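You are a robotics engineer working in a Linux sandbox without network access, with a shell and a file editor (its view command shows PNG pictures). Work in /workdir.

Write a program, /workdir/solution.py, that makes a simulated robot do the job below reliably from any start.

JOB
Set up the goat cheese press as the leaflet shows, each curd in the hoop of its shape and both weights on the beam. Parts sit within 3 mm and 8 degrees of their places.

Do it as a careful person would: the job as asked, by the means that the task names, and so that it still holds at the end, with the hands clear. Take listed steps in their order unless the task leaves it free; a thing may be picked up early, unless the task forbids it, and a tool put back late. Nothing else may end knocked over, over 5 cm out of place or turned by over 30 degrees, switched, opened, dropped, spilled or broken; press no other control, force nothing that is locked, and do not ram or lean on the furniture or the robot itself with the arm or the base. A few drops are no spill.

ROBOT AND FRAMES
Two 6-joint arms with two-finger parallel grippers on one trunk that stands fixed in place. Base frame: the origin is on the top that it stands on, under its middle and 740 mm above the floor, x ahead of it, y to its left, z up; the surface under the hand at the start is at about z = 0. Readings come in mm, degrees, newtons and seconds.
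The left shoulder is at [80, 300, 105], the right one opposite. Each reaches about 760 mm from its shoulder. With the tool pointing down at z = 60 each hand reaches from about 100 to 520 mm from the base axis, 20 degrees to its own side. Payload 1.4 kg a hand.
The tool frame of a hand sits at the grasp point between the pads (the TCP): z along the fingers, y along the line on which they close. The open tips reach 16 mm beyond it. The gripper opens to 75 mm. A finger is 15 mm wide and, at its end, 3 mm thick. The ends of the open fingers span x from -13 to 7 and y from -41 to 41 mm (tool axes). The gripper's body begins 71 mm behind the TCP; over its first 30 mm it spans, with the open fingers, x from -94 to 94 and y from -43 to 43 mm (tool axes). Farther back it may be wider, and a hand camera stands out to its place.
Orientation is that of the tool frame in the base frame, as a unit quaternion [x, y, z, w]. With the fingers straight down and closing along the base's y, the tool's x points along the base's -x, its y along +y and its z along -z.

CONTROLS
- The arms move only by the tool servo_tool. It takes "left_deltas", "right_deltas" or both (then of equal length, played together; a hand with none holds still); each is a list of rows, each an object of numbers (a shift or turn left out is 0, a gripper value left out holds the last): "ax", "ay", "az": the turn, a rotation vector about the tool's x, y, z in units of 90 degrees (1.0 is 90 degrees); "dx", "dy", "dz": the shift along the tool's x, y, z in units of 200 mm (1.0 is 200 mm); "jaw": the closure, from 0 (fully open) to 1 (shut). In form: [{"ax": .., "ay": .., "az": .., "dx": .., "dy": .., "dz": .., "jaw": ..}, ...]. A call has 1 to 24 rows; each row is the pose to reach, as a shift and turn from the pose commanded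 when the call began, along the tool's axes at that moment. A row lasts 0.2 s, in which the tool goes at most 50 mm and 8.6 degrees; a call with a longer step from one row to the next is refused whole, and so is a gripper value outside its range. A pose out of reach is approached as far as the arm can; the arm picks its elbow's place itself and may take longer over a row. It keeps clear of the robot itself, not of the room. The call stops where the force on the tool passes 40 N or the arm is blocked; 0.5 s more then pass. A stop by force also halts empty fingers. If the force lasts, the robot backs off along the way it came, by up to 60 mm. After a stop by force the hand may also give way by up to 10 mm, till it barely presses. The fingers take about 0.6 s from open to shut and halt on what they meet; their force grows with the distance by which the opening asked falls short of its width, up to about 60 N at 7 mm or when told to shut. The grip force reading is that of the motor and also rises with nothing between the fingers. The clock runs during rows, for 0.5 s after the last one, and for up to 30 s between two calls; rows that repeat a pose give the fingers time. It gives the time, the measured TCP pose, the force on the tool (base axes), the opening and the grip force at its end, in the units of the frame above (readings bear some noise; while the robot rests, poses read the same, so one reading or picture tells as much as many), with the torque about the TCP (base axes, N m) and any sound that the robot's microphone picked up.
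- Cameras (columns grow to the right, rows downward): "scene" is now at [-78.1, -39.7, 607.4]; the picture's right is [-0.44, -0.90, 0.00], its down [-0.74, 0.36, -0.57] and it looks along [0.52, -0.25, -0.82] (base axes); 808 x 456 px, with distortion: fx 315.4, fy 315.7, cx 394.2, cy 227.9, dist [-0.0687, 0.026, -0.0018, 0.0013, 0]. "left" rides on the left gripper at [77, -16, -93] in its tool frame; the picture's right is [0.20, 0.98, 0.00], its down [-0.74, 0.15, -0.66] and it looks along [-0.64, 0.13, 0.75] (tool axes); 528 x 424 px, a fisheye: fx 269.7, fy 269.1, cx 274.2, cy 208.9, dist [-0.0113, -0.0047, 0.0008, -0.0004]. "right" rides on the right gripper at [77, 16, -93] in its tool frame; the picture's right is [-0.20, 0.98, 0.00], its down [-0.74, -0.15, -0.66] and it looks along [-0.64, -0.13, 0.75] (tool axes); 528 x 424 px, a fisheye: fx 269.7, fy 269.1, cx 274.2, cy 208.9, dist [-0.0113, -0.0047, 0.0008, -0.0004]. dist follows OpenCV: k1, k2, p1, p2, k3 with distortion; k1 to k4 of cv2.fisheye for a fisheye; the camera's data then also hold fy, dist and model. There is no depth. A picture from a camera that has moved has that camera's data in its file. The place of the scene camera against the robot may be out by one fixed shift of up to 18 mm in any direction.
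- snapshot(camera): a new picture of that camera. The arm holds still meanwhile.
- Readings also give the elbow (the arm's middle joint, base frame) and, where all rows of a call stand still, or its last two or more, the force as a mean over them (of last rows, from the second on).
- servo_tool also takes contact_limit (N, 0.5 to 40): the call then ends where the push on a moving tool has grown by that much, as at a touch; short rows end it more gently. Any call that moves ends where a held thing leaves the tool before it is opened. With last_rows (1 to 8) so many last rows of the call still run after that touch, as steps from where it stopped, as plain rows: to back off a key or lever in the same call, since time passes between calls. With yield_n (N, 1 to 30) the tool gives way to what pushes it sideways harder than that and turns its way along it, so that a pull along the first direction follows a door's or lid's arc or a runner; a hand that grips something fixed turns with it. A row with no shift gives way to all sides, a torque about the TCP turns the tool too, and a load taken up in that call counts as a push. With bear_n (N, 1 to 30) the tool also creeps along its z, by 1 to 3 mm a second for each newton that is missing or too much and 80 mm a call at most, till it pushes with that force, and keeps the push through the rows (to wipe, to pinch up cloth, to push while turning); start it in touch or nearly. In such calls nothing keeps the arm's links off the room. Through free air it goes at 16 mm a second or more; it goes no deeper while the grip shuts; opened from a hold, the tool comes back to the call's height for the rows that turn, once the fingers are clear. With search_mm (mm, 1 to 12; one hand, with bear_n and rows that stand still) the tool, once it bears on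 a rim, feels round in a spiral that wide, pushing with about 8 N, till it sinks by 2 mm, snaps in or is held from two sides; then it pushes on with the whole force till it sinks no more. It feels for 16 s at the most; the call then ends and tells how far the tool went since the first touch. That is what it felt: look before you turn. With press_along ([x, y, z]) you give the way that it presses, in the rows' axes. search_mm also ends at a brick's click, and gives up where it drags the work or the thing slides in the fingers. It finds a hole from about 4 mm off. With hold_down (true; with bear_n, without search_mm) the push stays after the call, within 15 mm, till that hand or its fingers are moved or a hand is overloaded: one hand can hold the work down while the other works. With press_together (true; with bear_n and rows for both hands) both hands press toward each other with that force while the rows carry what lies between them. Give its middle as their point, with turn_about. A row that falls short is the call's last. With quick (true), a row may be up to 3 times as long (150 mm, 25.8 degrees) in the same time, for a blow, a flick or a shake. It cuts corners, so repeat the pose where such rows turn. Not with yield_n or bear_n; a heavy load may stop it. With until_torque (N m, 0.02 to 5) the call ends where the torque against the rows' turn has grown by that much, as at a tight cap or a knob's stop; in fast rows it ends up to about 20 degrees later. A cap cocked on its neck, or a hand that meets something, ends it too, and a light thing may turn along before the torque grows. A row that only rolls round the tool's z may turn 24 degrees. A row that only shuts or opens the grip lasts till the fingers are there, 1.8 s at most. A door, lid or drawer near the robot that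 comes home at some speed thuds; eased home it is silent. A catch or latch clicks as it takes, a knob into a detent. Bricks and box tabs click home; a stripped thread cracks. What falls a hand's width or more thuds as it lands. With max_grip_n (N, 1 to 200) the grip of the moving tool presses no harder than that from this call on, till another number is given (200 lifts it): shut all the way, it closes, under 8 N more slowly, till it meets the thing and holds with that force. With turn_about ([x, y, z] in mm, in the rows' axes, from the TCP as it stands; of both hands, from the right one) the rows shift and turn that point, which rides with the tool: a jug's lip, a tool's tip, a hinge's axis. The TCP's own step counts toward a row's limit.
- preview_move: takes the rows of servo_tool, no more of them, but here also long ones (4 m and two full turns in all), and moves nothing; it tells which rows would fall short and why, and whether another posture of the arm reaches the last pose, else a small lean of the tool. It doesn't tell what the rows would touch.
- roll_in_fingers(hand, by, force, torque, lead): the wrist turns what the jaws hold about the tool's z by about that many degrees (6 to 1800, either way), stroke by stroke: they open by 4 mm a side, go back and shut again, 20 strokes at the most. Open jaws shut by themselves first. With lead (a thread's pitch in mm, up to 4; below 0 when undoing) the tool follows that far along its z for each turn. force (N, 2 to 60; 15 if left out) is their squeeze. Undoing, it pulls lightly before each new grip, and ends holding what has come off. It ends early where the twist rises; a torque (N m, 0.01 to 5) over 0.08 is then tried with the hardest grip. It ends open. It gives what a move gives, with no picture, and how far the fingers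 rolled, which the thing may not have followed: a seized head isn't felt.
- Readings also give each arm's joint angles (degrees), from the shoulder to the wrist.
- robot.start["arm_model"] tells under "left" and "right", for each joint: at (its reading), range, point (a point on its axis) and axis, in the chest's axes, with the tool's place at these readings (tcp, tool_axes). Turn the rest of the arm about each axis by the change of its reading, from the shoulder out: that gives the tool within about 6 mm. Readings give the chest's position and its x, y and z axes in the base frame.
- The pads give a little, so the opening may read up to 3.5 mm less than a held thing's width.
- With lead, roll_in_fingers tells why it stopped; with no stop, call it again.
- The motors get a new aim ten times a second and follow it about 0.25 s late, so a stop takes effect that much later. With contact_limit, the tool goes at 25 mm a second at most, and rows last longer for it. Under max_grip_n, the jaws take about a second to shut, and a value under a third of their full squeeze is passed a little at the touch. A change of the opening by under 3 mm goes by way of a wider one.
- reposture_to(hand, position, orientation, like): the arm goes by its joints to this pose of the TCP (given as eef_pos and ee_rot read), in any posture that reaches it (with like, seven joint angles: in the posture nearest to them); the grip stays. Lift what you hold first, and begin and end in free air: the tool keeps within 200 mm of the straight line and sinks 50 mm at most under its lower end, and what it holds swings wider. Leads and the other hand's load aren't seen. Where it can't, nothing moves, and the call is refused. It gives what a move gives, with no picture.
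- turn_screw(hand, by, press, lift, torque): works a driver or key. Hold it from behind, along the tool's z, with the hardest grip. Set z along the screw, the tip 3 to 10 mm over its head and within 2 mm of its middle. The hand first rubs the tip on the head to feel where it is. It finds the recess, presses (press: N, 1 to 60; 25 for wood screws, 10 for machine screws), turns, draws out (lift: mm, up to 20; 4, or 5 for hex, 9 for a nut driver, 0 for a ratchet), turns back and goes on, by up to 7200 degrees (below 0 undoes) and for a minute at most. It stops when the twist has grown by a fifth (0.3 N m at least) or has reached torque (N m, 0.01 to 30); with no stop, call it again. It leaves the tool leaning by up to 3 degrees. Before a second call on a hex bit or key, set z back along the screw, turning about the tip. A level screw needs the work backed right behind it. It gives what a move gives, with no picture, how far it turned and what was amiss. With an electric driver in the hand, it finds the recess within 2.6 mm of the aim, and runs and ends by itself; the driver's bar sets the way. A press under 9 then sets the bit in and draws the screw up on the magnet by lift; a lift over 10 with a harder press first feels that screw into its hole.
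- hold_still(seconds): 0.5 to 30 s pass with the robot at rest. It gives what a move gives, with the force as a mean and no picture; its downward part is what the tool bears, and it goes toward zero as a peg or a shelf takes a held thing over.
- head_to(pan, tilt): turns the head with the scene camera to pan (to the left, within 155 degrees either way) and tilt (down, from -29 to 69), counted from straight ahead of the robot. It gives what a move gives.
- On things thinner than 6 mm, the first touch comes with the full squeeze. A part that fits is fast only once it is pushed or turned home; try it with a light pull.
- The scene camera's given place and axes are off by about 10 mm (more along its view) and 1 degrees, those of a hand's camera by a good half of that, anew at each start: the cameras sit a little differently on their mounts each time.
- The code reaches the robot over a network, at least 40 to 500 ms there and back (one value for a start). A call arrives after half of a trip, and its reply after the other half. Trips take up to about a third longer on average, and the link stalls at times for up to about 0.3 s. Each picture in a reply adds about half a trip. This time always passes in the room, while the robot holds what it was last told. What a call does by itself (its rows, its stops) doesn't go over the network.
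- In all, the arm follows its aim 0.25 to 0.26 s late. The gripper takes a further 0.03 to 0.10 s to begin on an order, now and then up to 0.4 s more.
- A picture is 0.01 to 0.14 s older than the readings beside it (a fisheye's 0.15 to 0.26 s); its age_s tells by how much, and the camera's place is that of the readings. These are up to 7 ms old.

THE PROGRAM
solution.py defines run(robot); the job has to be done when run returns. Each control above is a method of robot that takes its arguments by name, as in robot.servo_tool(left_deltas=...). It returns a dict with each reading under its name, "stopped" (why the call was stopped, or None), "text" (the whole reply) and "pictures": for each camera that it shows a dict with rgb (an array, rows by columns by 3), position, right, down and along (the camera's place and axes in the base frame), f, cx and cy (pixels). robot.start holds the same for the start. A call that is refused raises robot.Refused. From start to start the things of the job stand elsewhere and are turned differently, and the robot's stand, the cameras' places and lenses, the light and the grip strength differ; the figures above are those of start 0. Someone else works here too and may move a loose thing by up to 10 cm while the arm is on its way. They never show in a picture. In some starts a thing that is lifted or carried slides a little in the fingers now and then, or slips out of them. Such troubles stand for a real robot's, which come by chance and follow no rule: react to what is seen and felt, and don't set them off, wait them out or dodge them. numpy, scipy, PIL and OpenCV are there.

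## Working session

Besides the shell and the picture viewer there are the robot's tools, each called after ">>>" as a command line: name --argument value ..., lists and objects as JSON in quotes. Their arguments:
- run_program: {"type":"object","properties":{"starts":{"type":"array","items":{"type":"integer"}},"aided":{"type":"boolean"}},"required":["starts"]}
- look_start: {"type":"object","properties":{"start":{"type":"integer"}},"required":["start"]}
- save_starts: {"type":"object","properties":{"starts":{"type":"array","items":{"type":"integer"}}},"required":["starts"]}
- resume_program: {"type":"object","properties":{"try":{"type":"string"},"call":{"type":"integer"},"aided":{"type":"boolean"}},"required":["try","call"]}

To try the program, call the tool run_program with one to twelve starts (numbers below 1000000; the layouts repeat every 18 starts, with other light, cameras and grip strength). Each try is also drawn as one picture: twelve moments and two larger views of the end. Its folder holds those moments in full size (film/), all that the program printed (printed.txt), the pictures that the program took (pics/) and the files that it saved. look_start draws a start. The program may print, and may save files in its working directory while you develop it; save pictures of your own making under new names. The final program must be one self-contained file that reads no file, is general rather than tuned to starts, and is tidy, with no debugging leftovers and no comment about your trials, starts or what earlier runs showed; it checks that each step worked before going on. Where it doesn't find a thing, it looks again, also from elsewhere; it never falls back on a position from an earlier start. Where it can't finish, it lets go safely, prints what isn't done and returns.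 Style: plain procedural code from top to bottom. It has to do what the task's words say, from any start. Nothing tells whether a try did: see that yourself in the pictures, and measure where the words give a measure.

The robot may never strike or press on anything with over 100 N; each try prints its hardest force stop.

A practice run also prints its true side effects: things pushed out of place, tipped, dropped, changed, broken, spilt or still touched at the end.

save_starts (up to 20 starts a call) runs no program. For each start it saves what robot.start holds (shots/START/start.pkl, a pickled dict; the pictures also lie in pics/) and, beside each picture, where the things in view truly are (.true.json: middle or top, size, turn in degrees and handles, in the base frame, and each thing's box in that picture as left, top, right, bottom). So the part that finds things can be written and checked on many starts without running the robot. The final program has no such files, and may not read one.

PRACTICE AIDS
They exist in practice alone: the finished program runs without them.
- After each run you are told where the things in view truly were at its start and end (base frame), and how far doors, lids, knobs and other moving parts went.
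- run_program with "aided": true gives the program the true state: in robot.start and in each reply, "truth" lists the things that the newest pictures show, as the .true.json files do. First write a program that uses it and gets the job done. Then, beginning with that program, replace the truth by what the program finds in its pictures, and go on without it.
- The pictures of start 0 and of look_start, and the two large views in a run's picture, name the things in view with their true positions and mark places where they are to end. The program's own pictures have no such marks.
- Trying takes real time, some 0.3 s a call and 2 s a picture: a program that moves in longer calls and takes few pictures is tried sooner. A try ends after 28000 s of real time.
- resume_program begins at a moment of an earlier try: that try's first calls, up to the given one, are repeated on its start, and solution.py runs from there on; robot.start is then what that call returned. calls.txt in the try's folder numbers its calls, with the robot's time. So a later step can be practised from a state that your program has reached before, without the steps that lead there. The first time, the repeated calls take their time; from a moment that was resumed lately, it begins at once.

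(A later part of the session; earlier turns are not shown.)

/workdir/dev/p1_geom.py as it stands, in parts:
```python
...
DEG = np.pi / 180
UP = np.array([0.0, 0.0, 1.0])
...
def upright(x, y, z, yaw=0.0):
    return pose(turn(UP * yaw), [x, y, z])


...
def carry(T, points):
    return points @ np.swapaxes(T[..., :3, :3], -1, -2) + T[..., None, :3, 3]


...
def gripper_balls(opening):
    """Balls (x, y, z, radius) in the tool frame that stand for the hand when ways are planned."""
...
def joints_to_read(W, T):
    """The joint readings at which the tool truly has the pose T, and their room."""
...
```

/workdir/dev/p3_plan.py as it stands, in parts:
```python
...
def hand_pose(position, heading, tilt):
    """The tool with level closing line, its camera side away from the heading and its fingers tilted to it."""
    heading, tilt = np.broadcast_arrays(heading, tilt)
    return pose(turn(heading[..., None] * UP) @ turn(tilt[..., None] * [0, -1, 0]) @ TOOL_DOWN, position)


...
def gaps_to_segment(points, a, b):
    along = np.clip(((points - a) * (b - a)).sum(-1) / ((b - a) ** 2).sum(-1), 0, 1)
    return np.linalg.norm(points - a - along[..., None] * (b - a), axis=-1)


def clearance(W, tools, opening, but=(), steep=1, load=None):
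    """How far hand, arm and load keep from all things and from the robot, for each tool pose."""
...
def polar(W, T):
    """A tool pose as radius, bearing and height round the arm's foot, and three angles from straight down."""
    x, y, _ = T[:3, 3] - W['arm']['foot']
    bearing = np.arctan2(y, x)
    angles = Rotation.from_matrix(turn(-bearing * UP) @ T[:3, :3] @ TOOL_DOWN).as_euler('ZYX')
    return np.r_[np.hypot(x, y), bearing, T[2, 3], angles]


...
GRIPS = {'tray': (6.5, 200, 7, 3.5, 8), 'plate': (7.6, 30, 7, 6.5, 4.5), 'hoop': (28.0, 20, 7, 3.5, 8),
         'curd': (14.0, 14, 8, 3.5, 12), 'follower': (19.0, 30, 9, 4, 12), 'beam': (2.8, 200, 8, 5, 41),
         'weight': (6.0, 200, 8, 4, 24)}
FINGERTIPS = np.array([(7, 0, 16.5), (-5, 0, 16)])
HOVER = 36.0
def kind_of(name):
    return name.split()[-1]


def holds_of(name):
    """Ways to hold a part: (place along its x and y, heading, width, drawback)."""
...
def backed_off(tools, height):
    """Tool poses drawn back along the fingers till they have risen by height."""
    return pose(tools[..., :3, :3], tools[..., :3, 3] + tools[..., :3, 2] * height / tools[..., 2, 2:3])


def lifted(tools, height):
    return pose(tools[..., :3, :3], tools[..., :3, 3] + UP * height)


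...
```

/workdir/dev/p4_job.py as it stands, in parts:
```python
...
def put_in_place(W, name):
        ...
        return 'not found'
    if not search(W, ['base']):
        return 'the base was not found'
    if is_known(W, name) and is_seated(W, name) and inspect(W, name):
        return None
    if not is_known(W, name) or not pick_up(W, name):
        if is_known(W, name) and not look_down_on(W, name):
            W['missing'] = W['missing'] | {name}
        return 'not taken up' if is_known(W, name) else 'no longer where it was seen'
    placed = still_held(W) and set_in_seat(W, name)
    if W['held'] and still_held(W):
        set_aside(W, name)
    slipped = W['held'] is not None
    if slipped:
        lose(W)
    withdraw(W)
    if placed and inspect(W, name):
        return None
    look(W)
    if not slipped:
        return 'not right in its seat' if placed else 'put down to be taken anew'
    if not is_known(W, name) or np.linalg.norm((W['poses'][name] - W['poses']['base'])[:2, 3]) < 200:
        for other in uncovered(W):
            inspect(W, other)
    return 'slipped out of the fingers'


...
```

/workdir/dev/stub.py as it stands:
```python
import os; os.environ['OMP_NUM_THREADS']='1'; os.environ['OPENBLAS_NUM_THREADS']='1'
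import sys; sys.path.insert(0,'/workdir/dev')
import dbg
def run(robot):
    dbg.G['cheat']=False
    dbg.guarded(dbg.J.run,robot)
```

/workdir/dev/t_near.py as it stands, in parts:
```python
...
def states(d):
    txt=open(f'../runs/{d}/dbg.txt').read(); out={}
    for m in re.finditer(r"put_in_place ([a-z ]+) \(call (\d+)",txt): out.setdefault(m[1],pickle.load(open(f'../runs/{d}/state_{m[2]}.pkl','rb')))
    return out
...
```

```bash
cd /workdir/runs; for b in 020 021 022 023 024 026; do for d in ${b}_start*; do p=$(grep -v '^real' $d/printed.txt | sed 's/slipped out of the fingers/SLIP/; s/put down to be taken anew/aside/; s/not right in its seat/seat?/; s/no longer where it was seen/gone/' | tr '\n' ';'); [ -n "$p" ] && echo "$d $p" | cut -c1-260; done; done; cat ../dev/meas20.py
```

```text
020_start85 first weight: SLIP;
021_start88 redo first weight;FAILED TRY square hoop call 218;square hoop: aside;FAILED TRY round curd call 362;round curd: SLIP;FAILED TRY first weight call 587;first weight: seat?;
021_start89 redo oval hoop;FAILED TRY oval hoop call 232;oval hoop: seat?;
021_start90 redo round plate;FAILED TRY round plate call 116;round plate: seat?;FAILED TRY square curd call 276;square curd: gone;FAILED TRY first weight call 489;first weight: SLIP;FAILED TRY first weight call 513;first weight: not found;FAILED TRY first weig
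021_start91 redo second weight;FAILED TRY tray call 32;tray: SLIP;FAILED TRY square hoop call 151;square hoop: gone;FAILED TRY second weight call 527;second weight: seat?;
021_start92 redo square follower;FAILED TRY square follower call 355;square follower: seat?;
021_start93 redo tray;FAILED TRY tray call 60;tray: seat?;
021_start94 redo square hoop;FAILED TRY square hoop call 154;square hoop: seat?;FAILED TRY round hoop call 178;round hoop: gone;
021_start95 redo oval plate;FAILED TRY oval plate call 135;oval plate: seat?;
021_start96 redo first weight;FAILED TRY first weight call 438;first weight: seat?;
021_start97 redo second weight;FAILED TRY second weight call 515;second weight: seat?;
021_start98 redo beam;FAILED TRY round plate call 100;round plate: aside;FAILED TRY beam call 440;beam: seat?;
021_start99 redo oval follower;FAILED TRY oval follower call 382;oval follower: seat?;
022_start100 FAILED TRY second weight call 547;second weight: seat?;
022_start102 FAILED TRY round plate call 102;round plate: aside;FAILED TRY square follower call 345;square follower: gone;
022_start103 FAILED TRY square follower call 351;square follower: not found;FAILED TRY square follower call 377;square follower: not found;FAILED TRY square follower call 403;square follower: not found;FAILED TRY square follower call 429;square follower: not f
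022_start105 FAILED TRY square hoop call 200;square hoop: aside;
022_start106 FAILED TRY first weight call 489;first weight: SLIP;
022_start110 FAILED TRY second weight call 483;second weight: SLIP;
022_start111 FAILED TRY square plate call 97;square plate: seat?;FAILED TRY square plate call 122;square plate: not found;FAILED TRY square plate call 163;square plate: SLIP;FAILED TRY oval hoop call 373;oval hoop: SLIP;FAILED TRY beam call 665;beam: aside;FAI
023_start113 FAILED TRY second weight call 514;second weight: SLIP;
023_start114 FAILED TRY oval curd call 344;oval curd: aside;FAILED TRY beam call 474;beam: aside;FAILED TRY beam call 490;beam: aside;FAILED TRY beam call 505;beam: aside;FAILED TRY beam call 519;beam: aside;FAILED TRY beam call 536;beam: aside;FAILED TRY beam
023_start115 FAILED TRY tray call 32;tray: SLIP;FAILED TRY oval curd call 355;oval curd: SLIP;
023_start118 FAILED TRY tray call 22;tray: gone;
023_start119 FAILED TRY beam call 438;beam: SLIP;
024_start124 beam held at 90;FAILED TRY oval hoop call 239;oval hoop: gone;
024_start125 beam held at 90;
024_start126 beam held at 60;FAILED TRY oval curd call 377;oval curd: SLIP;FAILED TRY first weight call 533;first weight: SLIP;
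024_start127 beam held at 60;
024_start128 beam held at 90;FAILED TRY square curd call 265;square curd: gone;
024_start129 beam held at 60;FAILED TRY square curd call 273;square curd: gone;
024_start130 beam held at 60;FAILED TRY tray call 20;tray: gone;FAILED TRY oval curd call 329;oval curd: not taken up;
024_start131 beam held at 60;
024_start132 beam held at 60;
024_start133 beam held at 90;
024_start134 beam held at 90;
024_start135 beam held at 90;
026_start136 square hoop: aside;square curd: SLIP;
026_start137 oval plate: not taken up;oval plate: not taken up;oval plate: not taken up;oval plate: not taken up;oval plate: not taken up;oval plate: not taken up;oval plate: not taken up;Not done: oval plate, square hoop, round hoop, oval hoop, square curd, r
026_start138 second weight: SLIP;
026_start139 square curd: SLIP;square curd: gone;
026_start141 square hoop: aside;
026_start142 oval hoop: SLIP;
026_start144 round curd: SLIP;
026_start147 round curd: SLIP;
import numpy as np
# base, tray, round p/h/f, oval p/h/f, square p/h/f, beam, weights  (x y yaw)
D={76:"280 -291 -84;281 -290 -83;272 -212;272 -213;271 -213;281 -290 -84;281 -291 96;280 -291 -83;290 -367 -173;290 -367 7;290 -367 -173;279 -292 -83;284 -335;274 -248",
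77:"235 -276 -77;235 -277 -77;217 -200;218 -201;218 -201;235 -277 -77;234 -276 103;235 -277 -77;253 -353 -77;254 -353 103;254 -353 -168;235 -275 -77;244 -319;224 -230",
78:"266 -283 -86;266 -283 -86;261 -206;261 -206;262 -206;266 -285 93;266 -285 -87;266 -286 -87;272 -361 -176;272 -361 3;273 -360 -177;267 -284 94;270 -328;265 -240",
79:"279 -285 -101;279 -285 -100;293 -209;293 -209;292 -209;279 -286 79;279 -286 -101;278 -285 -102;265 -362 170;265 -362 -10;266 -363 170;280 -286 79;272 -329;288 -240",
80:"269 -282 -100;268 -283 -100;282 -206;282 -206;282 -206;268 -284 -100;269 -284 -100;269 -283 -100;256 -359 80;256 -359 -10;257 -359 -100;269 -282 81;263 -326;276 -238",
81:"301 -296 -92;302 -296 -92;303 -218;304 -218;304 -218;301 -298 88;301 -298 -92;302 -297 -92;299 -374 178;299 -374 -2;300 -374 -92;302 -295 -92;301 -341;302 -250",
82:"255 -268 -92;254 -269 -91;256 -191;256 -191;256 -191;254 -271 89;254 -270 -90;253 -270 -90;252 -347 -91;252 -346 -2;252 -346 177;256 -268 88;254 -313;258 -223",
83:"282 -281 -94;283 -282 -94;288 -204;288 -204;288 -204;282 -283 86;281 -282 -93;280 -282 -93;276 -360 176;276 -360 -4;276 -360 -94;283 -282 86;279 -327;285 -237",
84:"259 -285 -94;259 -286 -94;264 -208;264 -208;264 -208;258 -286 -94;258 -286 -94;258 -286 -94;254 -363 176;254 -363 -4;254 -363 177;259 -284 86;257 -329;261 -239",
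85:"275 -288 -83;274 -288 -83;266 -210;265 -210;266 -210;274 -288 -84;275 -288 96;275 -288 -84;284 -365 -173;283 -365 6;284 -365 -174;276 -288 -83;281 -332;270 -243",
86:"289 -292 -88;290 -292 -88;286 -214;286 -215;286 -215;289 -293 -89;289 -293 -90;289 -294 -90;293 -369 -178;293 -370 91;293 -370 -89;290 -292 -88;292 -337;288 -248",
87:"271 -282 -76;271 -282 -76;252 -206;251 -206;252 -206;271 -283 104;270 -283 104;270 -283 -75;290 -357 -166;290 -357 13;290 -357 -167;272 -282 -76;284 -326;261 -239"}
N='tray rp rh rf op oh of sp sh sf beam w1 w2'.split(); U=[0,-78,-78,-78,1,1,1,78,78,78,0,45,-45]; S=[360,0,0,0,180,180,180,90,90,90,180,0,0]
A=[]
for k,s in D.items():
    r=[np.array(x.split(),float) for x in s.split(';')]; b=r[0]; a=np.radians(b[2]); R=np.array([[np.cos(a),np.sin(a)],[-np.sin(a),np.cos(a)]])
    e=np.array([R@(p[:2]-b[:2])-[u,0] for p,u in zip(r[1:],U)]); A.append(e); d=np.hypot(*e.T)
    t=[abs((p[2]-b[2]+s/2)%s-s/2) if s else 0 for p,s in zip(r[1:],S)]
    print(k,'worst',N[d.argmax()],d.max().round(1),e[d.argmax()].round(1),'turn',max(t))
A=np.array(A); print({n:tuple(m.round(1).tolist()) for n,m in zip(N,A.mean(0))})
```

```bash
cd /workdir/dev; cat > t_foot3.py <<'EOF'
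from t_near import *
import p3_plan as P
def wide(name):
    x, y, heading, width, drawback, tilt = np.array([(*hold, tilt) for hold in holds_of(name) for tilt in range(-40, 51, 5)]).T
    tools = hand_pose(np.zeros(3), heading, tilt * DEG)
    pinch = np.einsum('nij,nj->ni', tools[:, :3, :3], np.c_[0.5 + tilt / 30, 0 * tilt, 12 + 0 * tilt])
    tools[:, :3, 3] = np.c_[x, y, 0 * x] - pinch
    tools[:, 2, 3] += GRIPS[kind_of(name)][0] - carry(tools, FINGERTIPS)[..., 2].min(1)
    return tools, width, drawback + 0.11 * np.abs(tilt),tilt
W=states('023_start119')['oval plate']; W['tried']=[]
n='oval plate'
for yaw in (26,40,60,90,116):
    W['poses'][n]=upright(98,-378,0,yaw*DEG)
    tools,widths,draw,tilt=wide(n); picks=W['poses'][n]@tools
    stages=[picks,backed_off(picks,18),backed_off(picks,HOVER),lifted(picks,4)]
    room=np.min([joints_to_read(W,t)[1] for t in stages],0)/DEG
    gap=np.array([min(clearance(W,t[i][None],min(75,widths[i]+14),[n],4)[0] for t in stages) if room[i]>1 else -99 for i in range(len(room))])
    print(yaw)
    for i in np.argsort(-gap)[:4]:
        b=gripper_balls(min(75,widths[i]+14)); g=gaps_to_segment(carry(picks[i],b[:,:3]),W['arm']['foot'],W['arm']['foot']+UP*40)-84-b[:,3]
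        print('   ',f'room {room[i]:.1f} gap {gap[i]:.1f} w {widths[i]} tilt {tilt[i]} heading {polar(W,picks[i])[3]/DEG:.0f} foot gap {g.min():.1f} ball',b[g.argmin()])
EOF
OMP_NUM_THREADS=1 python3 t_foot3.py
```

```text
26
    room 4.3 gap -8.4 w 60.5 tilt -40.0 heading -17 foot gap -8.4 ball [  5.  -38.8  14.5   1.8]
    room 6.8 gap -8.4 w 60.5 tilt -35.0 heading -17 foot gap -8.4 ball [  5.  -38.8  14.5   1.8]
    room 4.0 gap -10.9 w 62.4 tilt -40.0 heading 0 foot gap 3.8 ball [ 5.  39.  14.5  1.8]
    room 9.1 gap -11.5 w 60.5 tilt -30.0 heading -17 foot gap -8.4 ball [  5.  -38.8  14.5   1.8]
40
    room 4.0 gap -9.4 w 60.5 tilt -40.0 heading -4 foot gap 1.1 ball [  5.  -38.8  14.5   1.8]
    room 6.6 gap -14.2 w 60.5 tilt -35.0 heading -4 foot gap 1.1 ball [  5.  -38.8  14.5   1.8]
    room 4.2 gap -15.3 w 62.4 tilt -40.0 heading 13 foot gap -5.7 ball [ 5.  39.  14.5  1.8]
    room 5.0 gap -18.6 w 60.5 tilt -40.0 heading 30 foot gap -17.9 ball [ 5.  38.8 14.5  1.8]
60
    room 4.2 gap -15.8 w 60.5 tilt -40.0 heading 15 foot gap -7.1 ball [ 5.  38.8 14.5  1.8]
    room 6.3 gap -17.7 w 40.5 tilt -5.0 heading -37 foot gap -17.7 ball [  5.  -29.2   7.    2.3]
    room 8.3 gap -18.0 w 40.5 tilt -10.0 heading -37 foot gap -18.0 ball [  5.  -28.8  14.5   1.8]
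    room 10.4 gap -18.2 w 40.5 tilt -15.0 heading -37 foot gap -18.2 ball [  5.  -28.8  14.5   1.8]
90
    room 4.0 gap -7.8 w 40.5 tilt -40.0 heading -7 foot gap -4.2 ball [  5.  -28.8  14.5   1.8]
    room 6.6 gap -12.4 w 40.5 tilt -35.0 heading -7 foot gap -4.2 ball [  5.  -28.8  14.5   1.8]
    room 13.0 gap -12.7 w 37.4 tilt -20.0 heading -25 foot gap -12.7 ball [  5.  -27.2  14.5   1.8]
    room 11.3 gap -12.9 w 37.4 tilt -25.0 heading -25 foot gap -12.9 ball [  5.  -27.2  14.5   1.8]
116
    room 4.3 gap -9.3 w 40.5 tilt -40.0 heading -17 foot gap -9.3 ball [  5.  -28.8  14.5   1.8]
    room 6.8 gap -9.3 w 40.5 tilt -35.0 heading -17 foot gap -9.3 ball [  5.  -28.8  14.5   1.8]
    room 4.0 gap -10.9 w 37.4 tilt -40.0 heading 0 foot gap -0.7 ball [ 5.  27.2 14.5  1.8]
    room 9.1 gap -11.5 w 40.5 tilt -30.0 heading -17 foot gap -9.3 ball [  5.  -28.8  14.5   1.8]
```

```bash
cd /workdir; cp dev/stub.py solution.py
```

```text
(no output)
```

>>> run_program --starts '[148,149,150,151,152,153,154,155,156,157,158,159]' --aided true

```text
start 148: the program ran to its end; ended at 849 s after 485 calls; force stops 0; side effects: none; picture: runs/027_start148/film.png
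truly, at the start (base frame, mm): cheese press base middle [280.0, -291.0, 76.0], turned -84.0 degrees; whey tray middle [465.0, -113.0, 8.0], turned -88.0 degrees; round drain plate middle [237.0, -60.0, 8.0], turned -85.0 degrees; round cheese hoop middle [193.0, -632.0, 25.0], turned -66.0 degrees; round curd middle [436.0, -726.0, 23.0], turned -78.0 degrees; round follower middle [348.0, 51.0, 20.0], turned -58.0 degrees; oval drain plate middle [257.0, -508.0, 8.0], turned -98.0 degrees; oval cheese hoop middle [152.0, -48.0, 25.0], turned -108.0 degrees; oval curd middle [521.0, -719.0, 23.0], turned -94.0 degrees; oval follower middle [331.0, -612.0, 20.0], turned -98.0 degrees; square drain plate middle [355.0, -56.0, 8.0], turned -79.0 degrees; square cheese hoop middle [340.0, -516.0, 25.0], turned -61.0 degrees; square follower middle [360.0, 131.0, 20.0], turned -80.0 degrees; press beam middle [431.0, -456.0, 20.0], turned -94.0 degrees; iron weight middle [458.0, 93.0, 16.0], turned -77.0 degrees; iron weight middle [541.0, -432.0, 16.0], turned -81.0 degrees
truly, at the end (base frame, mm): cheese press base middle [280.0, -291.0, 76.0], turned -84.0 degrees; whey tray middle [279.0, -291.0, 29.0], turned -83.0 degrees; round drain plate middle [270.0, -213.0, 33.0], turned 178.0 degrees; round cheese hoop middle [271.0, -214.0, 58.0], turned -27.0 degrees; round follower middle [271.0, -214.0, 91.0], turned -88.0 degrees; oval drain plate middle [280.0, -292.0, 33.0], turned -82.0 degrees; oval cheese hoop middle [280.0, -292.0, 58.0], turned 98.0 degrees; oval follower middle [280.0, -292.0, 91.0], turned -82.0 degrees; square drain plate middle [289.0, -368.0, 33.0], turned -173.0 degrees; square cheese hoop middle [289.0, -369.0, 58.0], turned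 7.0 degrees; square follower middle [290.0, -369.0, 91.0], turned -173.0 degrees; press beam middle [279.0, -291.0, 131.0], turned -84.0 degrees; iron weight middle [274.0, -247.0, 142.0], turned -94.0 degrees; iron weight middle [284.0, -336.0, 142.0], turned -77.0 degrees; cheese press leaflet middle [660.0, -77.0, 133.0], turned -87.0 degrees
real 1546 sim 849.4 calls 485 looks 131

start 149: the program ran to its end; ended at 903 s after 525 calls; force stops 0; side effects: none; picture: runs/027_start149/film.png
truly, at the start (base frame, mm): cheese press base middle [235.0, -276.0, 76.0], turned -77.0 degrees; whey tray middle [430.0, -152.0, 8.0], turned -95.0 degrees; round drain plate middle [212.0, -60.0, 8.0], turned -86.0 degrees; round cheese hoop middle [196.0, -599.0, 25.0], turned -81.0 degrees; round curd middle [207.0, -708.0, 23.0], turned -76.0 degrees; round follower middle [236.0, 32.0, 20.0], turned -69.0 degrees; oval drain plate middle [120.0, -527.0, 8.0], turned -83.0 degrees; oval cheese hoop middle [122.0, 6.0, 25.0], turned -73.0 degrees; oval curd middle [291.0, -697.0, 23.0], turned -92.0 degrees; oval follower middle [313.0, -597.0, 20.0], turned -77.0 degrees; square drain plate middle [300.0, -55.0, 8.0], turned -99.0 degrees; square cheese hoop middle [237.0, -513.0, 25.0], turned -73.0 degrees; square curd middle [123.0, -718.0, 23.0], turned -79.0 degrees; square follower middle [305.0, 133.0, 20.0], turned -114.0 degrees; press beam middle [407.0, -467.0, 20.0], turned -88.0 degrees; iron weight middle [423.0, 82.0, 16.0], turned -120.0 degrees
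truly, at the end (base frame, mm): cheese press base middle [235.0, -276.0, 76.0], turned -77.0 degrees; whey tray middle [234.0, -275.0, 29.0], turned -77.0 degrees; round drain plate middle [217.0, -199.0, 33.0], turned -178.0 degrees; round cheese hoop middle [217.0, -199.0, 58.0], turned -38.0 degrees; round follower middle [217.0, -200.0, 91.0], turned -109.0 degrees; oval drain plate middle [234.0, -276.0, 33.0], turned -78.0 degrees; oval cheese hoop middle [234.0, -277.0, 58.0], turned 102.0 degrees; oval follower middle [234.0, -277.0, 91.0], turned -78.0 degrees; square drain plate middle [251.0, -351.0, 33.0], turned -167.0 degrees; square cheese hoop middle [251.0, -352.0, 58.0], turned 103.0 degrees; square follower middle [252.0, -352.0, 91.0], turned -166.0 degrees; press beam middle [235.0, -276.0, 131.0], turned -77.0 degrees; iron weight middle [245.0, -320.0, 142.0], turned -167.0 degrees; iron weight middle [225.0, -232.0, 142.0], turned -16.0 degrees; cheese press leaflet middle [638.0, -65.0, 133.0], turned -91.0 degrees
real 1655 sim 903.3 calls 525 looks 138

start 150: the program ran to its end; ended at 938 s after 553 calls; force stops 0; side effects: none; picture: runs/027_start150/film.png
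truly, at the start (base frame, mm): cheese press base middle [266.0, -283.0, 76.0], turned -86.0 degrees; whey tray middle [451.0, -84.0, 8.0], turned -87.0 degrees; round drain plate middle [186.0, -48.0, 8.0], turned -77.0 degrees; round cheese hoop middle [150.0, -607.0, 25.0], turned -106.0 degrees; round curd middle [379.0, -727.0, 23.0], turned -88.0 degrees; round follower middle [348.0, 35.0, 20.0], turned -83.0 degrees; oval drain plate middle [224.0, -505.0, 8.0], turned -95.0 degrees; oval cheese hoop middle [263.0, 51.0, 25.0], turned -128.0 degrees; oval curd middle [463.0, -735.0, 23.0], turned -104.0 degrees; oval follower middle [346.0, -617.0, 20.0], turned -79.0 degrees; square drain plate middle [343.0, -57.0, 8.0], turned -85.0 degrees; square cheese hoop middle [355.0, -488.0, 25.0], turned -85.0 degrees; square curd middle [294.0, -720.0, 23.0], turned -91.0 degrees; square follower middle [319.0, 147.0, 20.0], turned -63.0 degrees; press beam middle [440.0, -422.0, 20.0], turned -85.0 degrees; iron weight middle [434.0, 95.0, 16.0], turned -99.0 degrees
truly, at the end (base frame, mm): cheese press base middle [266.0, -283.0, 76.0], turned -86.0 degrees; whey tray middle [266.0, -284.0, 29.0], turned -86.0 degrees; round drain plate middle [261.0, -206.0, 33.0], turned -177.0 degrees; round cheese hoop middle [261.0, -205.0, 58.0], turned -60.0 degrees; round follower middle [261.0, -205.0, 91.0], turned -121.0 degrees; oval drain plate middle [266.0, -285.0, 33.0], turned 93.0 degrees; oval cheese hoop middle [265.0, -285.0, 58.0], turned -86.0 degrees; oval follower middle [265.0, -284.0, 91.0], turned -86.0 degrees; square drain plate middle [271.0, -362.0, 33.0], turned -176.0 degrees; square cheese hoop middle [271.0, -361.0, 58.0], turned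 5.0 degrees; square follower middle [272.0, -361.0, 91.0], turned -175.0 degrees; press beam middle [266.0, -283.0, 131.0], turned -86.0 degrees; iron weight middle [262.0, -239.0, 142.0], turned -128.0 degrees; iron weight middle [268.0, -328.0, 142.0], turned -86.0 degrees; cheese press leaflet middle [654.0, -10.0, 133.0], turned -92.0 degrees
real 1762 sim 938.1 calls 553 looks 141

start 151: the program ran to its end; ended at 952 s after 502 calls; force stops 0; side effects: none; picture: runs/027_start151/film.png
truly, at the start (base frame, mm): cheese press base middle [279.0, -285.0, 76.0], turned -101.0 degrees; whey tray middle [458.0, -166.0, 8.0], turned -92.0 degrees; round drain plate middle [218.0, -62.0, 8.0], turned -94.0 degrees; round cheese hoop middle [200.0, -628.0, 25.0], turned -87.0 degrees; round curd middle [428.0, -733.0, 23.0], turned -69.0 degrees; round follower middle [243.0, 58.0, 20.0], turned -90.0 degrees; oval drain plate middle [252.0, -512.0, 8.0], turned -80.0 degrees; oval cheese hoop middle [165.0, 41.0, 25.0], turned -101.0 degrees; oval curd middle [510.0, -711.0, 23.0], turned -85.0 degrees; oval follower middle [335.0, -608.0, 20.0], turned -97.0 degrees; square drain plate middle [356.0, -46.0, 8.0], turned -88.0 degrees; square cheese hoop middle [328.0, -511.0, 25.0], turned -86.0 degrees; square follower middle [306.0, 152.0, 20.0], turned -114.0 degrees; press beam middle [423.0, -477.0, 20.0], turned -90.0 degrees; iron weight middle [468.0, 59.0, 16.0], turned -76.0 degrees; iron weight middle [532.0, -455.0, 16.0], turned -122.0 degrees
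truly, at the end (base frame, mm): cheese press base middle [279.0, -285.0, 76.0], turned -101.0 degrees; whey tray middle [279.0, -285.0, 29.0], turned -101.0 degrees; round drain plate middle [293.0, -208.0, 33.0], turned 156.0 degrees; round cheese hoop middle [293.0, -209.0, 58.0], turned -68.0 degrees; round follower middle [293.0, -209.0, 91.0], turned -151.0 degrees; oval drain plate middle [279.0, -286.0, 33.0], turned 80.0 degrees; oval cheese hoop middle [279.0, -286.0, 58.0], turned -101.0 degrees; oval follower middle [279.0, -286.0, 91.0], turned -101.0 degrees; square drain plate middle [265.0, -362.0, 33.0], turned 169.0 degrees; square cheese hoop middle [266.0, -362.0, 58.0], turned -11.0 degrees; square follower middle [266.0, -362.0, 91.0], turned 169.0 degrees; press beam middle [280.0, -286.0, 131.0], turned 79.0 degrees; iron weight middle [271.0, -331.0, 142.0], turned -129.0 degrees; iron weight middle [288.0, -241.0, 142.0], turned -82.0 degrees; cheese press leaflet middle [661.0, -36.0, 133.0], turned -93.0 degrees
real 1757 sim 951.9 calls 502 looks 131

start 152: the program ran to its end; ended at 1007 s after 549 calls; force stops 0; side effects: none; picture: runs/027_start152/film.png
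truly, at the start (base frame, mm): cheese press base middle [269.0, -282.0, 76.0], turned -100.0 degrees; whey tray middle [461.0, -130.0, 8.0], turned -99.0 degrees; round drain plate middle [176.0, -45.0, 8.0], turned -49.0 degrees; round cheese hoop middle [238.0, -599.0, 25.0], turned -91.0 degrees; round curd middle [329.0, -733.0, 23.0], turned -62.0 degrees; round follower middle [355.0, 47.0, 20.0], turned -74.0 degrees; oval drain plate middle [213.0, -508.0, 8.0], turned -110.0 degrees; oval cheese hoop middle [255.0, 61.0, 25.0], turned -85.0 degrees; oval curd middle [408.0, -703.0, 23.0], turned -78.0 degrees; oval follower middle [305.0, -597.0, 20.0], turned -93.0 degrees; square drain plate middle [342.0, -40.0, 8.0], turned -86.0 degrees; square cheese hoop middle [328.0, -502.0, 25.0], turned -87.0 degrees; square curd middle [250.0, -764.0, 23.0], turned -65.0 degrees; square follower middle [295.0, 181.0, 20.0], turned -57.0 degrees; press beam middle [442.0, -459.0, 20.0], turned -95.0 degrees; iron weight middle [521.0, 72.0, 16.0], turned -86.0 degrees
truly, at the end (base frame, mm): cheese press base middle [269.0, -282.0, 76.0], turned -100.0 degrees; whey tray middle [268.0, -283.0, 29.0], turned -99.0 degrees; round drain plate middle [281.0, -206.0, 33.0], turned -166.0 degrees; round cheese hoop middle [281.0, -206.0, 58.0], turned -51.0 degrees; round follower middle [282.0, -206.0, 91.0], turned -107.0 degrees; oval drain plate middle [268.0, -285.0, 33.0], turned 80.0 degrees; oval cheese hoop middle [269.0, -284.0, 58.0], turned -100.0 degrees; oval follower middle [268.0, -284.0, 91.0], turned -100.0 degrees; square drain plate middle [255.0, -360.0, 33.0], turned 171.0 degrees; square cheese hoop middle [256.0, -360.0, 58.0], turned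 -9.0 degrees; square follower middle [256.0, -360.0, 91.0], turned -99.0 degrees; press beam middle [269.0, -283.0, 131.0], turned 80.0 degrees; iron weight middle [277.0, -238.0, 142.0], turned -100.0 degrees; iron weight middle [261.0, -327.0, 142.0], turned -98.0 degrees; cheese press leaflet middle [672.0, -43.0, 133.0], turned -88.0 degrees
real 1777 sim 1007.3 calls 549 looks 141

start 153: the program ran to its end; ended at 860 s after 494 calls; force stops 0; side effects: none; picture: runs/027_start153/film.png
truly, at the start (base frame, mm): cheese press base middle [301.0, -296.0, 76.0], turned -92.0 degrees; whey tray middle [453.0, -115.0, 8.0], turned -89.0 degrees; round drain plate middle [237.0, -85.0, 8.0], turned -74.0 degrees; round cheese hoop middle [195.0, -604.0, 25.0], turned -97.0 degrees; round curd middle [284.0, -734.0, 23.0], turned -93.0 degrees; round follower middle [351.0, 53.0, 20.0], turned -82.0 degrees; oval drain plate middle [157.0, -496.0, 8.0], turned -90.0 degrees; oval cheese hoop middle [183.0, 70.0, 25.0], turned -79.0 degrees; oval curd middle [367.0, -750.0, 23.0], turned -109.0 degrees; oval follower middle [353.0, -602.0, 20.0], turned -114.0 degrees; square drain plate middle [346.0, -44.0, 8.0], turned -78.0 degrees; square cheese hoop middle [274.0, -511.0, 25.0], turned -97.0 degrees; square curd middle [200.0, -719.0, 23.0], turned -96.0 degrees; square follower middle [375.0, 134.0, 20.0], turned -57.0 degrees; press beam middle [476.0, -418.0, 20.0], turned -93.0 degrees; iron weight middle [472.0, 90.0, 16.0], turned -65.0 degrees
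truly, at the end (base frame, mm): cheese press base middle [301.0, -296.0, 76.0], turned -92.0 degrees; whey tray middle [301.0, -297.0, 29.0], turned -92.0 degrees; round drain plate middle [303.0, -219.0, 33.0], turned -176.0 degrees; round cheese hoop middle [303.0, -219.0, 58.0], turned -57.0 degrees; round follower middle [303.0, -219.0, 91.0], turned -118.0 degrees; oval drain plate middle [301.0, -298.0, 33.0], turned 88.0 degrees; oval cheese hoop middle [301.0, -298.0, 58.0], turned -92.0 degrees; oval follower middle [301.0, -297.0, 91.0], turned -91.0 degrees; square drain plate middle [299.0, -375.0, 33.0], turned 178.0 degrees; square cheese hoop middle [299.0, -375.0, 58.0], turned -3.0 degrees; square follower middle [300.0, -375.0, 91.0], turned -93.0 degrees; press beam middle [301.0, -296.0, 131.0], turned 88.0 degrees; iron weight middle [303.0, -251.0, 142.0], turned -99.0 degrees; iron weight middle [299.0, -341.0, 142.0], turned -101.0 degrees; cheese press leaflet middle [626.0, -125.0, 133.0], turned -88.0 degrees
real 1581 sim 859.8 calls 494 looks 133

start 154: the program ran to its end; ended at 921 s after 506 calls; force stops 0; side effects: none; picture: runs/027_start154/film.png
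truly, at the start (base frame, mm): cheese press base middle [255.0, -268.0, 76.0], turned -92.0 degrees; whey tray middle [481.0, -98.0, 8.0], turned -82.0 degrees; round drain plate middle [247.0, -52.0, 8.0], turned -87.0 degrees; round cheese hoop middle [246.0, -622.0, 25.0], turned -88.0 degrees; round curd middle [272.0, -720.0, 23.0], turned -85.0 degrees; round follower middle [354.0, 70.0, 20.0], turned -110.0 degrees; oval drain plate middle [232.0, -505.0, 8.0], turned -84.0 degrees; oval cheese hoop middle [149.0, -26.0, 25.0], turned -99.0 degrees; oval curd middle [357.0, -723.0, 23.0], turned -101.0 degrees; oval follower middle [344.0, -584.0, 20.0], turned -87.0 degrees; square drain plate middle [356.0, -51.0, 8.0], turned -108.0 degrees; square cheese hoop middle [330.0, -507.0, 25.0], turned -99.0 degrees; square curd middle [187.0, -717.0, 23.0], turned -88.0 degrees; square follower middle [383.0, 163.0, 20.0], turned -85.0 degrees; press beam middle [440.0, -427.0, 20.0], turned -87.0 degrees; iron weight middle [518.0, 87.0, 16.0], turned -119.0 degrees
truly, at the end (base frame, mm): cheese press base middle [255.0, -268.0, 76.0], turned -92.0 degrees; whey tray middle [255.0, -268.0, 29.0], turned -92.0 degrees; round drain plate middle [257.0, -190.0, 33.0], turned 163.0 degrees; round cheese hoop middle [257.0, -190.0, 58.0], turned -65.0 degrees; round follower middle [257.0, -190.0, 91.0], turned -137.0 degrees; oval drain plate middle [255.0, -270.0, 33.0], turned 88.0 degrees; oval cheese hoop middle [255.0, -270.0, 58.0], turned -92.0 degrees; oval follower middle [255.0, -269.0, 91.0], turned -91.0 degrees; square drain plate middle [252.0, -346.0, 33.0], turned 88.0 degrees; square cheese hoop middle [253.0, -346.0, 58.0], turned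 -2.0 degrees; square follower middle [253.0, -346.0, 91.0], turned 178.0 degrees; press beam middle [254.0, -268.0, 131.0], turned 88.0 degrees; iron weight middle [256.0, -223.0, 142.0], turned -127.0 degrees; iron weight middle [253.0, -313.0, 142.0], turned -94.0 degrees; cheese press leaflet middle [683.0, -99.0, 133.0], turned -93.0 degrees
real 1634 sim 920.7 calls 506 looks 134

start 155: the program ran to its end; ended at 864 s after 520 calls; force stops 0; side effects: none; picture: runs/027_start155/film.png
truly, at the start (base frame, mm): cheese press base middle [282.0, -281.0, 76.0], turned -94.0 degrees; whey tray middle [464.0, -98.0, 8.0], turned -98.0 degrees; round drain plate middle [241.0, -56.0, 8.0], turned -97.0 degrees; round cheese hoop middle [336.0, -519.0, 25.0], turned -88.0 degrees; round curd middle [367.0, -730.0, 23.0], turned -70.0 degrees; round follower middle [343.0, 15.0, 20.0], turned -114.0 degrees; oval drain plate middle [153.0, -451.0, 8.0], turned -115.0 degrees; oval cheese hoop middle [269.0, 38.0, 25.0], turned -90.0 degrees; oval curd middle [450.0, -711.0, 23.0], turned -86.0 degrees; oval follower middle [290.0, -604.0, 20.0], turned -102.0 degrees; square drain plate middle [353.0, -66.0, 8.0], turned -88.0 degrees; square cheese hoop middle [239.0, -508.0, 25.0], turned -123.0 degrees; square curd middle [284.0, -748.0, 23.0], turned -73.0 degrees; square follower middle [343.0, 109.0, 20.0], turned -56.0 degrees; press beam middle [480.0, -461.0, 20.0], turned -90.0 degrees; iron weight middle [442.0, 121.0, 16.0], turned -80.0 degrees
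truly, at the end (base frame, mm): cheese press base middle [282.0, -281.0, 76.0], turned -94.0 degrees; whey tray middle [283.0, -280.0, 29.0], turned -94.0 degrees; round drain plate middle [288.0, -202.0, 33.0], turned 153.0 degrees; round cheese hoop middle [288.0, -203.0, 58.0], turned -100.0 degrees; round follower middle [288.0, -203.0, 91.0], turned -138.0 degrees; oval drain plate middle [282.0, -282.0, 33.0], turned 86.0 degrees; oval cheese hoop middle [282.0, -283.0, 58.0], turned -94.0 degrees; oval follower middle [282.0, -283.0, 91.0], turned -94.0 degrees; square drain plate middle [278.0, -358.0, 33.0], turned 176.0 degrees; square cheese hoop middle [277.0, -358.0, 58.0], turned -4.0 degrees; square follower middle [277.0, -359.0, 91.0], turned -93.0 degrees; press beam middle [282.0, -281.0, 131.0], turned 86.0 degrees; iron weight middle [279.0, -327.0, 142.0], turned -134.0 degrees; iron weight middle [285.0, -237.0, 142.0], turned -54.0 degrees; cheese press leaflet middle [658.0, -62.0, 133.0], turned -94.0 degrees
real 1682 sim 863.9 calls 520 looks 138

start 156: the program ran to its end; ended at 929 s after 528 calls; force stops 0; side effects: none; picture: runs/027_start156/film.png
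truly, at the start (base frame, mm): cheese press base middle [259.0, -285.0, 76.0], turned -94.0 degrees; whey tray middle [481.0, -99.0, 8.0], turned -89.0 degrees; round drain plate middle [153.0, -54.0, 8.0], turned -52.0 degrees; round cheese hoop middle [176.0, -612.0, 25.0], turned -73.0 degrees; round curd middle [280.0, -727.0, 23.0], turned -84.0 degrees; round follower middle [272.0, 28.0, 20.0], turned -94.0 degrees; oval drain plate middle [223.0, -516.0, 8.0], turned -91.0 degrees; oval cheese hoop middle [167.0, 49.0, 25.0], turned -91.0 degrees; oval curd middle [365.0, -729.0, 23.0], turned -100.0 degrees; oval follower middle [323.0, -609.0, 20.0], turned -92.0 degrees; square drain plate middle [345.0, -49.0, 8.0], turned -85.0 degrees; square cheese hoop middle [327.0, -517.0, 25.0], turned -95.0 degrees; square curd middle [195.0, -726.0, 23.0], turned -87.0 degrees; square follower middle [227.0, 152.0, 20.0], turned -84.0 degrees; press beam middle [445.0, -415.0, 20.0], turned -98.0 degrees; iron weight middle [461.0, 77.0, 16.0], turned -61.0 degrees
truly, at the end (base frame, mm): cheese press base middle [259.0, -285.0, 76.0], turned -94.0 degrees; whey tray middle [258.0, -285.0, 29.0], turned -93.0 degrees; round drain plate middle [262.0, -207.0, 33.0], turned -175.0 degrees; round cheese hoop middle [263.0, -208.0, 58.0], turned -41.0 degrees; round follower middle [263.0, -208.0, 91.0], turned -136.0 degrees; oval drain plate middle [257.0, -287.0, 33.0], turned 87.0 degrees; oval cheese hoop middle [257.0, -287.0, 58.0], turned -93.0 degrees; oval follower middle [257.0, -287.0, 91.0], turned -94.0 degrees; square drain plate middle [252.0, -363.0, 33.0], turned 177.0 degrees; square cheese hoop middle [253.0, -363.0, 58.0], turned -3.0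 degrees; square follower middle [253.0, -363.0, 91.0], turned 177.0 degrees; press beam middle [259.0, -285.0, 131.0], turned 87.0 degrees; iron weight middle [255.0, -330.0, 142.0], turned -101.0 degrees; iron weight middle [261.0, -240.0, 142.0], turned -29.0 degrees; cheese press leaflet middle [677.0, -8.0, 133.0], turned -88.0 degrees
real 1688 sim 929.0 calls 528 looks 138

start 157: the program ran to its end; ended at 1010 s after 505 calls; force stops 0; side effects: none; picture: runs/027_start157/film.png
truly, at the start (base frame, mm): cheese press base middle [275.0, -288.0, 76.0], turned -83.0 degrees; whey tray middle [459.0, -128.0, 8.0], turned -86.0 degrees; round drain plate middle [228.0, -63.0, 8.0], turned -90.0 degrees; round cheese hoop middle [256.0, -614.0, 25.0], turned -95.0 degrees; round curd middle [371.0, -730.0, 23.0], turned -93.0 degrees; round follower middle [236.0, 21.0, 20.0], turned -50.0 degrees; oval drain plate middle [145.0, -410.0, 8.0], turned -88.0 degrees; oval cheese hoop middle [138.0, 13.0, 25.0], turned -84.0 degrees; oval curd middle [454.0, -744.0, 23.0], turned -109.0 degrees; oval follower middle [257.0, -530.0, 20.0], turned -86.0 degrees; square drain plate middle [353.0, -60.0, 8.0], turned -74.0 degrees; square cheese hoop middle [345.0, -494.0, 25.0], turned -88.0 degrees; square curd middle [287.0, -715.0, 23.0], turned -96.0 degrees; square follower middle [353.0, 123.0, 20.0], turned -113.0 degrees; press beam middle [463.0, -449.0, 20.0], turned -95.0 degrees; iron weight middle [478.0, 67.0, 16.0], turned -67.0 degrees
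truly, at the end (base frame, mm): cheese press base middle [275.0, -288.0, 76.0], turned -83.0 degrees; whey tray middle [276.0, -287.0, 29.0], turned -83.0 degrees; round drain plate middle [266.0, -210.0, 33.0], turned 172.0 degrees; round cheese hoop middle [266.0, -210.0, 58.0], turned -61.0 degrees; round follower middle [266.0, -210.0, 91.0], turned -93.0 degrees; oval drain plate middle [275.0, -288.0, 33.0], turned -83.0 degrees; oval cheese hoop middle [275.0, -288.0, 58.0], turned 97.0 degrees; oval follower middle [275.0, -288.0, 91.0], turned -83.0 degrees; square drain plate middle [285.0, -365.0, 33.0], turned -173.0 degrees; square cheese hoop middle [284.0, -365.0, 58.0], turned 7.0 degrees; square follower middle [285.0, -365.0, 91.0], turned -173.0 degrees; press beam middle [275.0, -288.0, 131.0], turned 97.0 degrees; iron weight middle [269.0, -243.0, 142.0], turned -92.0 degrees; iron weight middle [280.0, -332.0, 142.0], turned -87.0 degrees; cheese press leaflet middle [642.0, -40.0, 133.0], turned -94.0 degrees
real 1819 sim 1009.9 calls 505 looks 134

start 158: the program ran to its end; ended at 967 s after 518 calls; force stops 0; side effects: none; picture: runs/027_start158/film.png
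truly, at the start (base frame, mm): cheese press base middle [289.0, -292.0, 76.0], turned -88.0 degrees; whey tray middle [502.0, -136.0, 8.0], turned -87.0 degrees; round drain plate middle [161.0, -44.0, 8.0], turned -114.0 degrees; round cheese hoop middle [277.0, -593.0, 25.0], turned -96.0 degrees; round curd middle [308.0, -745.0, 23.0], turned -79.0 degrees; round follower middle [326.0, 32.0, 20.0], turned -86.0 degrees; oval drain plate middle [173.0, -466.0, 8.0], turned -114.0 degrees; oval cheese hoop middle [230.0, 60.0, 25.0], turned -128.0 degrees; oval curd middle [393.0, -739.0, 23.0], turned -95.0 degrees; oval follower middle [350.0, -593.0, 20.0], turned -94.0 degrees; square drain plate middle [355.0, -68.0, 8.0], turned -102.0 degrees; square cheese hoop middle [274.0, -511.0, 25.0], turned -72.0 degrees; square curd middle [223.0, -750.0, 23.0], turned -82.0 degrees; square follower middle [422.0, 63.0, 20.0], turned -56.0 degrees; press beam middle [442.0, -436.0, 20.0], turned -84.0 degrees; iron weight middle [528.0, 75.0, 16.0], turned -80.0 degrees
truly, at the end (base frame, mm): cheese press base middle [289.0, -292.0, 76.0], turned -88.0 degrees; whey tray middle [288.0, -293.0, 29.0], turned -88.0 degrees; round drain plate middle [285.0, -215.0, 33.0], turned 129.0 degrees; round cheese hoop middle [285.0, -215.0, 58.0], turned -62.0 degrees; round follower middle [286.0, -215.0, 91.0], turned -113.0 degrees; oval drain plate middle [289.0, -294.0, 33.0], turned -89.0 degrees; oval cheese hoop middle [289.0, -293.0, 58.0], turned 91.0 degrees; oval follower middle [289.0, -293.0, 91.0], turned -89.0 degrees; square drain plate middle [291.0, -370.0, 33.0], turned -178.0 degrees; square cheese hoop middle [292.0, -371.0, 58.0], turned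 92.0 degrees; square follower middle [292.0, -371.0, 91.0], turned -88.0 degrees; press beam middle [289.0, -293.0, 131.0], turned 92.0 degrees; iron weight middle [291.0, -338.0, 142.0], turned -122.0 degrees; iron weight middle [286.0, -248.0, 142.0], turned -91.0 degrees; cheese press leaflet middle [679.0, -118.0, 133.0], turned -89.0 degrees
real 1720 sim 966.8 calls 518 looks 138

start 159: the program ran to its end; ended at 876 s after 529 calls; force stops 0; side effects: none; picture: runs/027_start159/film.png
truly, at the start (base frame, mm): cheese press base middle [271.0, -282.0, 76.0], turned -76.0 degrees; whey tray middle [461.0, -165.0, 8.0], turned -80.0 degrees; round drain plate middle [249.0, -54.0, 8.0], turned -106.0 degrees; round cheese hoop middle [177.0, -552.0, 25.0], turned -99.0 degrees; round curd middle [302.0, -745.0, 23.0], turned -109.0 degrees; round follower middle [247.0, 33.0, 20.0], turned -56.0 degrees; oval drain plate middle [262.0, -511.0, 8.0], turned -115.0 degrees; oval cheese hoop middle [146.0, 12.0, 25.0], turned -65.0 degrees; oval curd middle [378.0, -782.0, 23.0], turned -125.0 degrees; oval follower middle [350.0, -600.0, 20.0], turned -95.0 degrees; square drain plate middle [341.0, -41.0, 8.0], turned -83.0 degrees; square cheese hoop middle [360.0, -502.0, 25.0], turned -90.0 degrees; square curd middle [225.0, -708.0, 23.0], turned -112.0 degrees; square follower middle [345.0, 114.0, 20.0], turned -64.0 degrees; press beam middle [430.0, -469.0, 20.0], turned -89.0 degrees; iron weight middle [436.0, 51.0, 16.0], turned -86.0 degrees
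truly, at the end (base frame, mm): cheese press base middle [271.0, -282.0, 76.0], turned -76.0 degrees; whey tray middle [270.0, -282.0, 29.0], turned -76.0 degrees; round drain plate middle [251.0, -206.0, 33.0], turned 168.0 degrees; round cheese hoop middle [250.0, -206.0, 58.0], turned -48.0 degrees; round follower middle [250.0, -206.0, 91.0], turned -86.0 degrees; oval drain plate middle [270.0, -283.0, 33.0], turned 104.0 degrees; oval cheese hoop middle [270.0, -282.0, 58.0], turned 104.0 degrees; oval follower middle [270.0, -282.0, 91.0], turned -76.0 degrees; square drain plate middle [289.0, -358.0, 33.0], turned -166.0 degrees; square cheese hoop middle [290.0, -358.0, 58.0], turned 14.0 degrees; square follower middle [290.0, -358.0, 91.0], turned -165.0 degrees; press beam middle [271.0, -282.0, 131.0], turned -76.0 degrees; iron weight middle [281.0, -325.0, 142.0], turned -129.0 degrees; iron weight middle [260.0, -239.0, 142.0], turned -43.0 degrees; cheese press leaflet middle [680.0, -32.0, 133.0], turned -87.0 degrees
real 1629 sim 876.0 calls 529 looks 137
```

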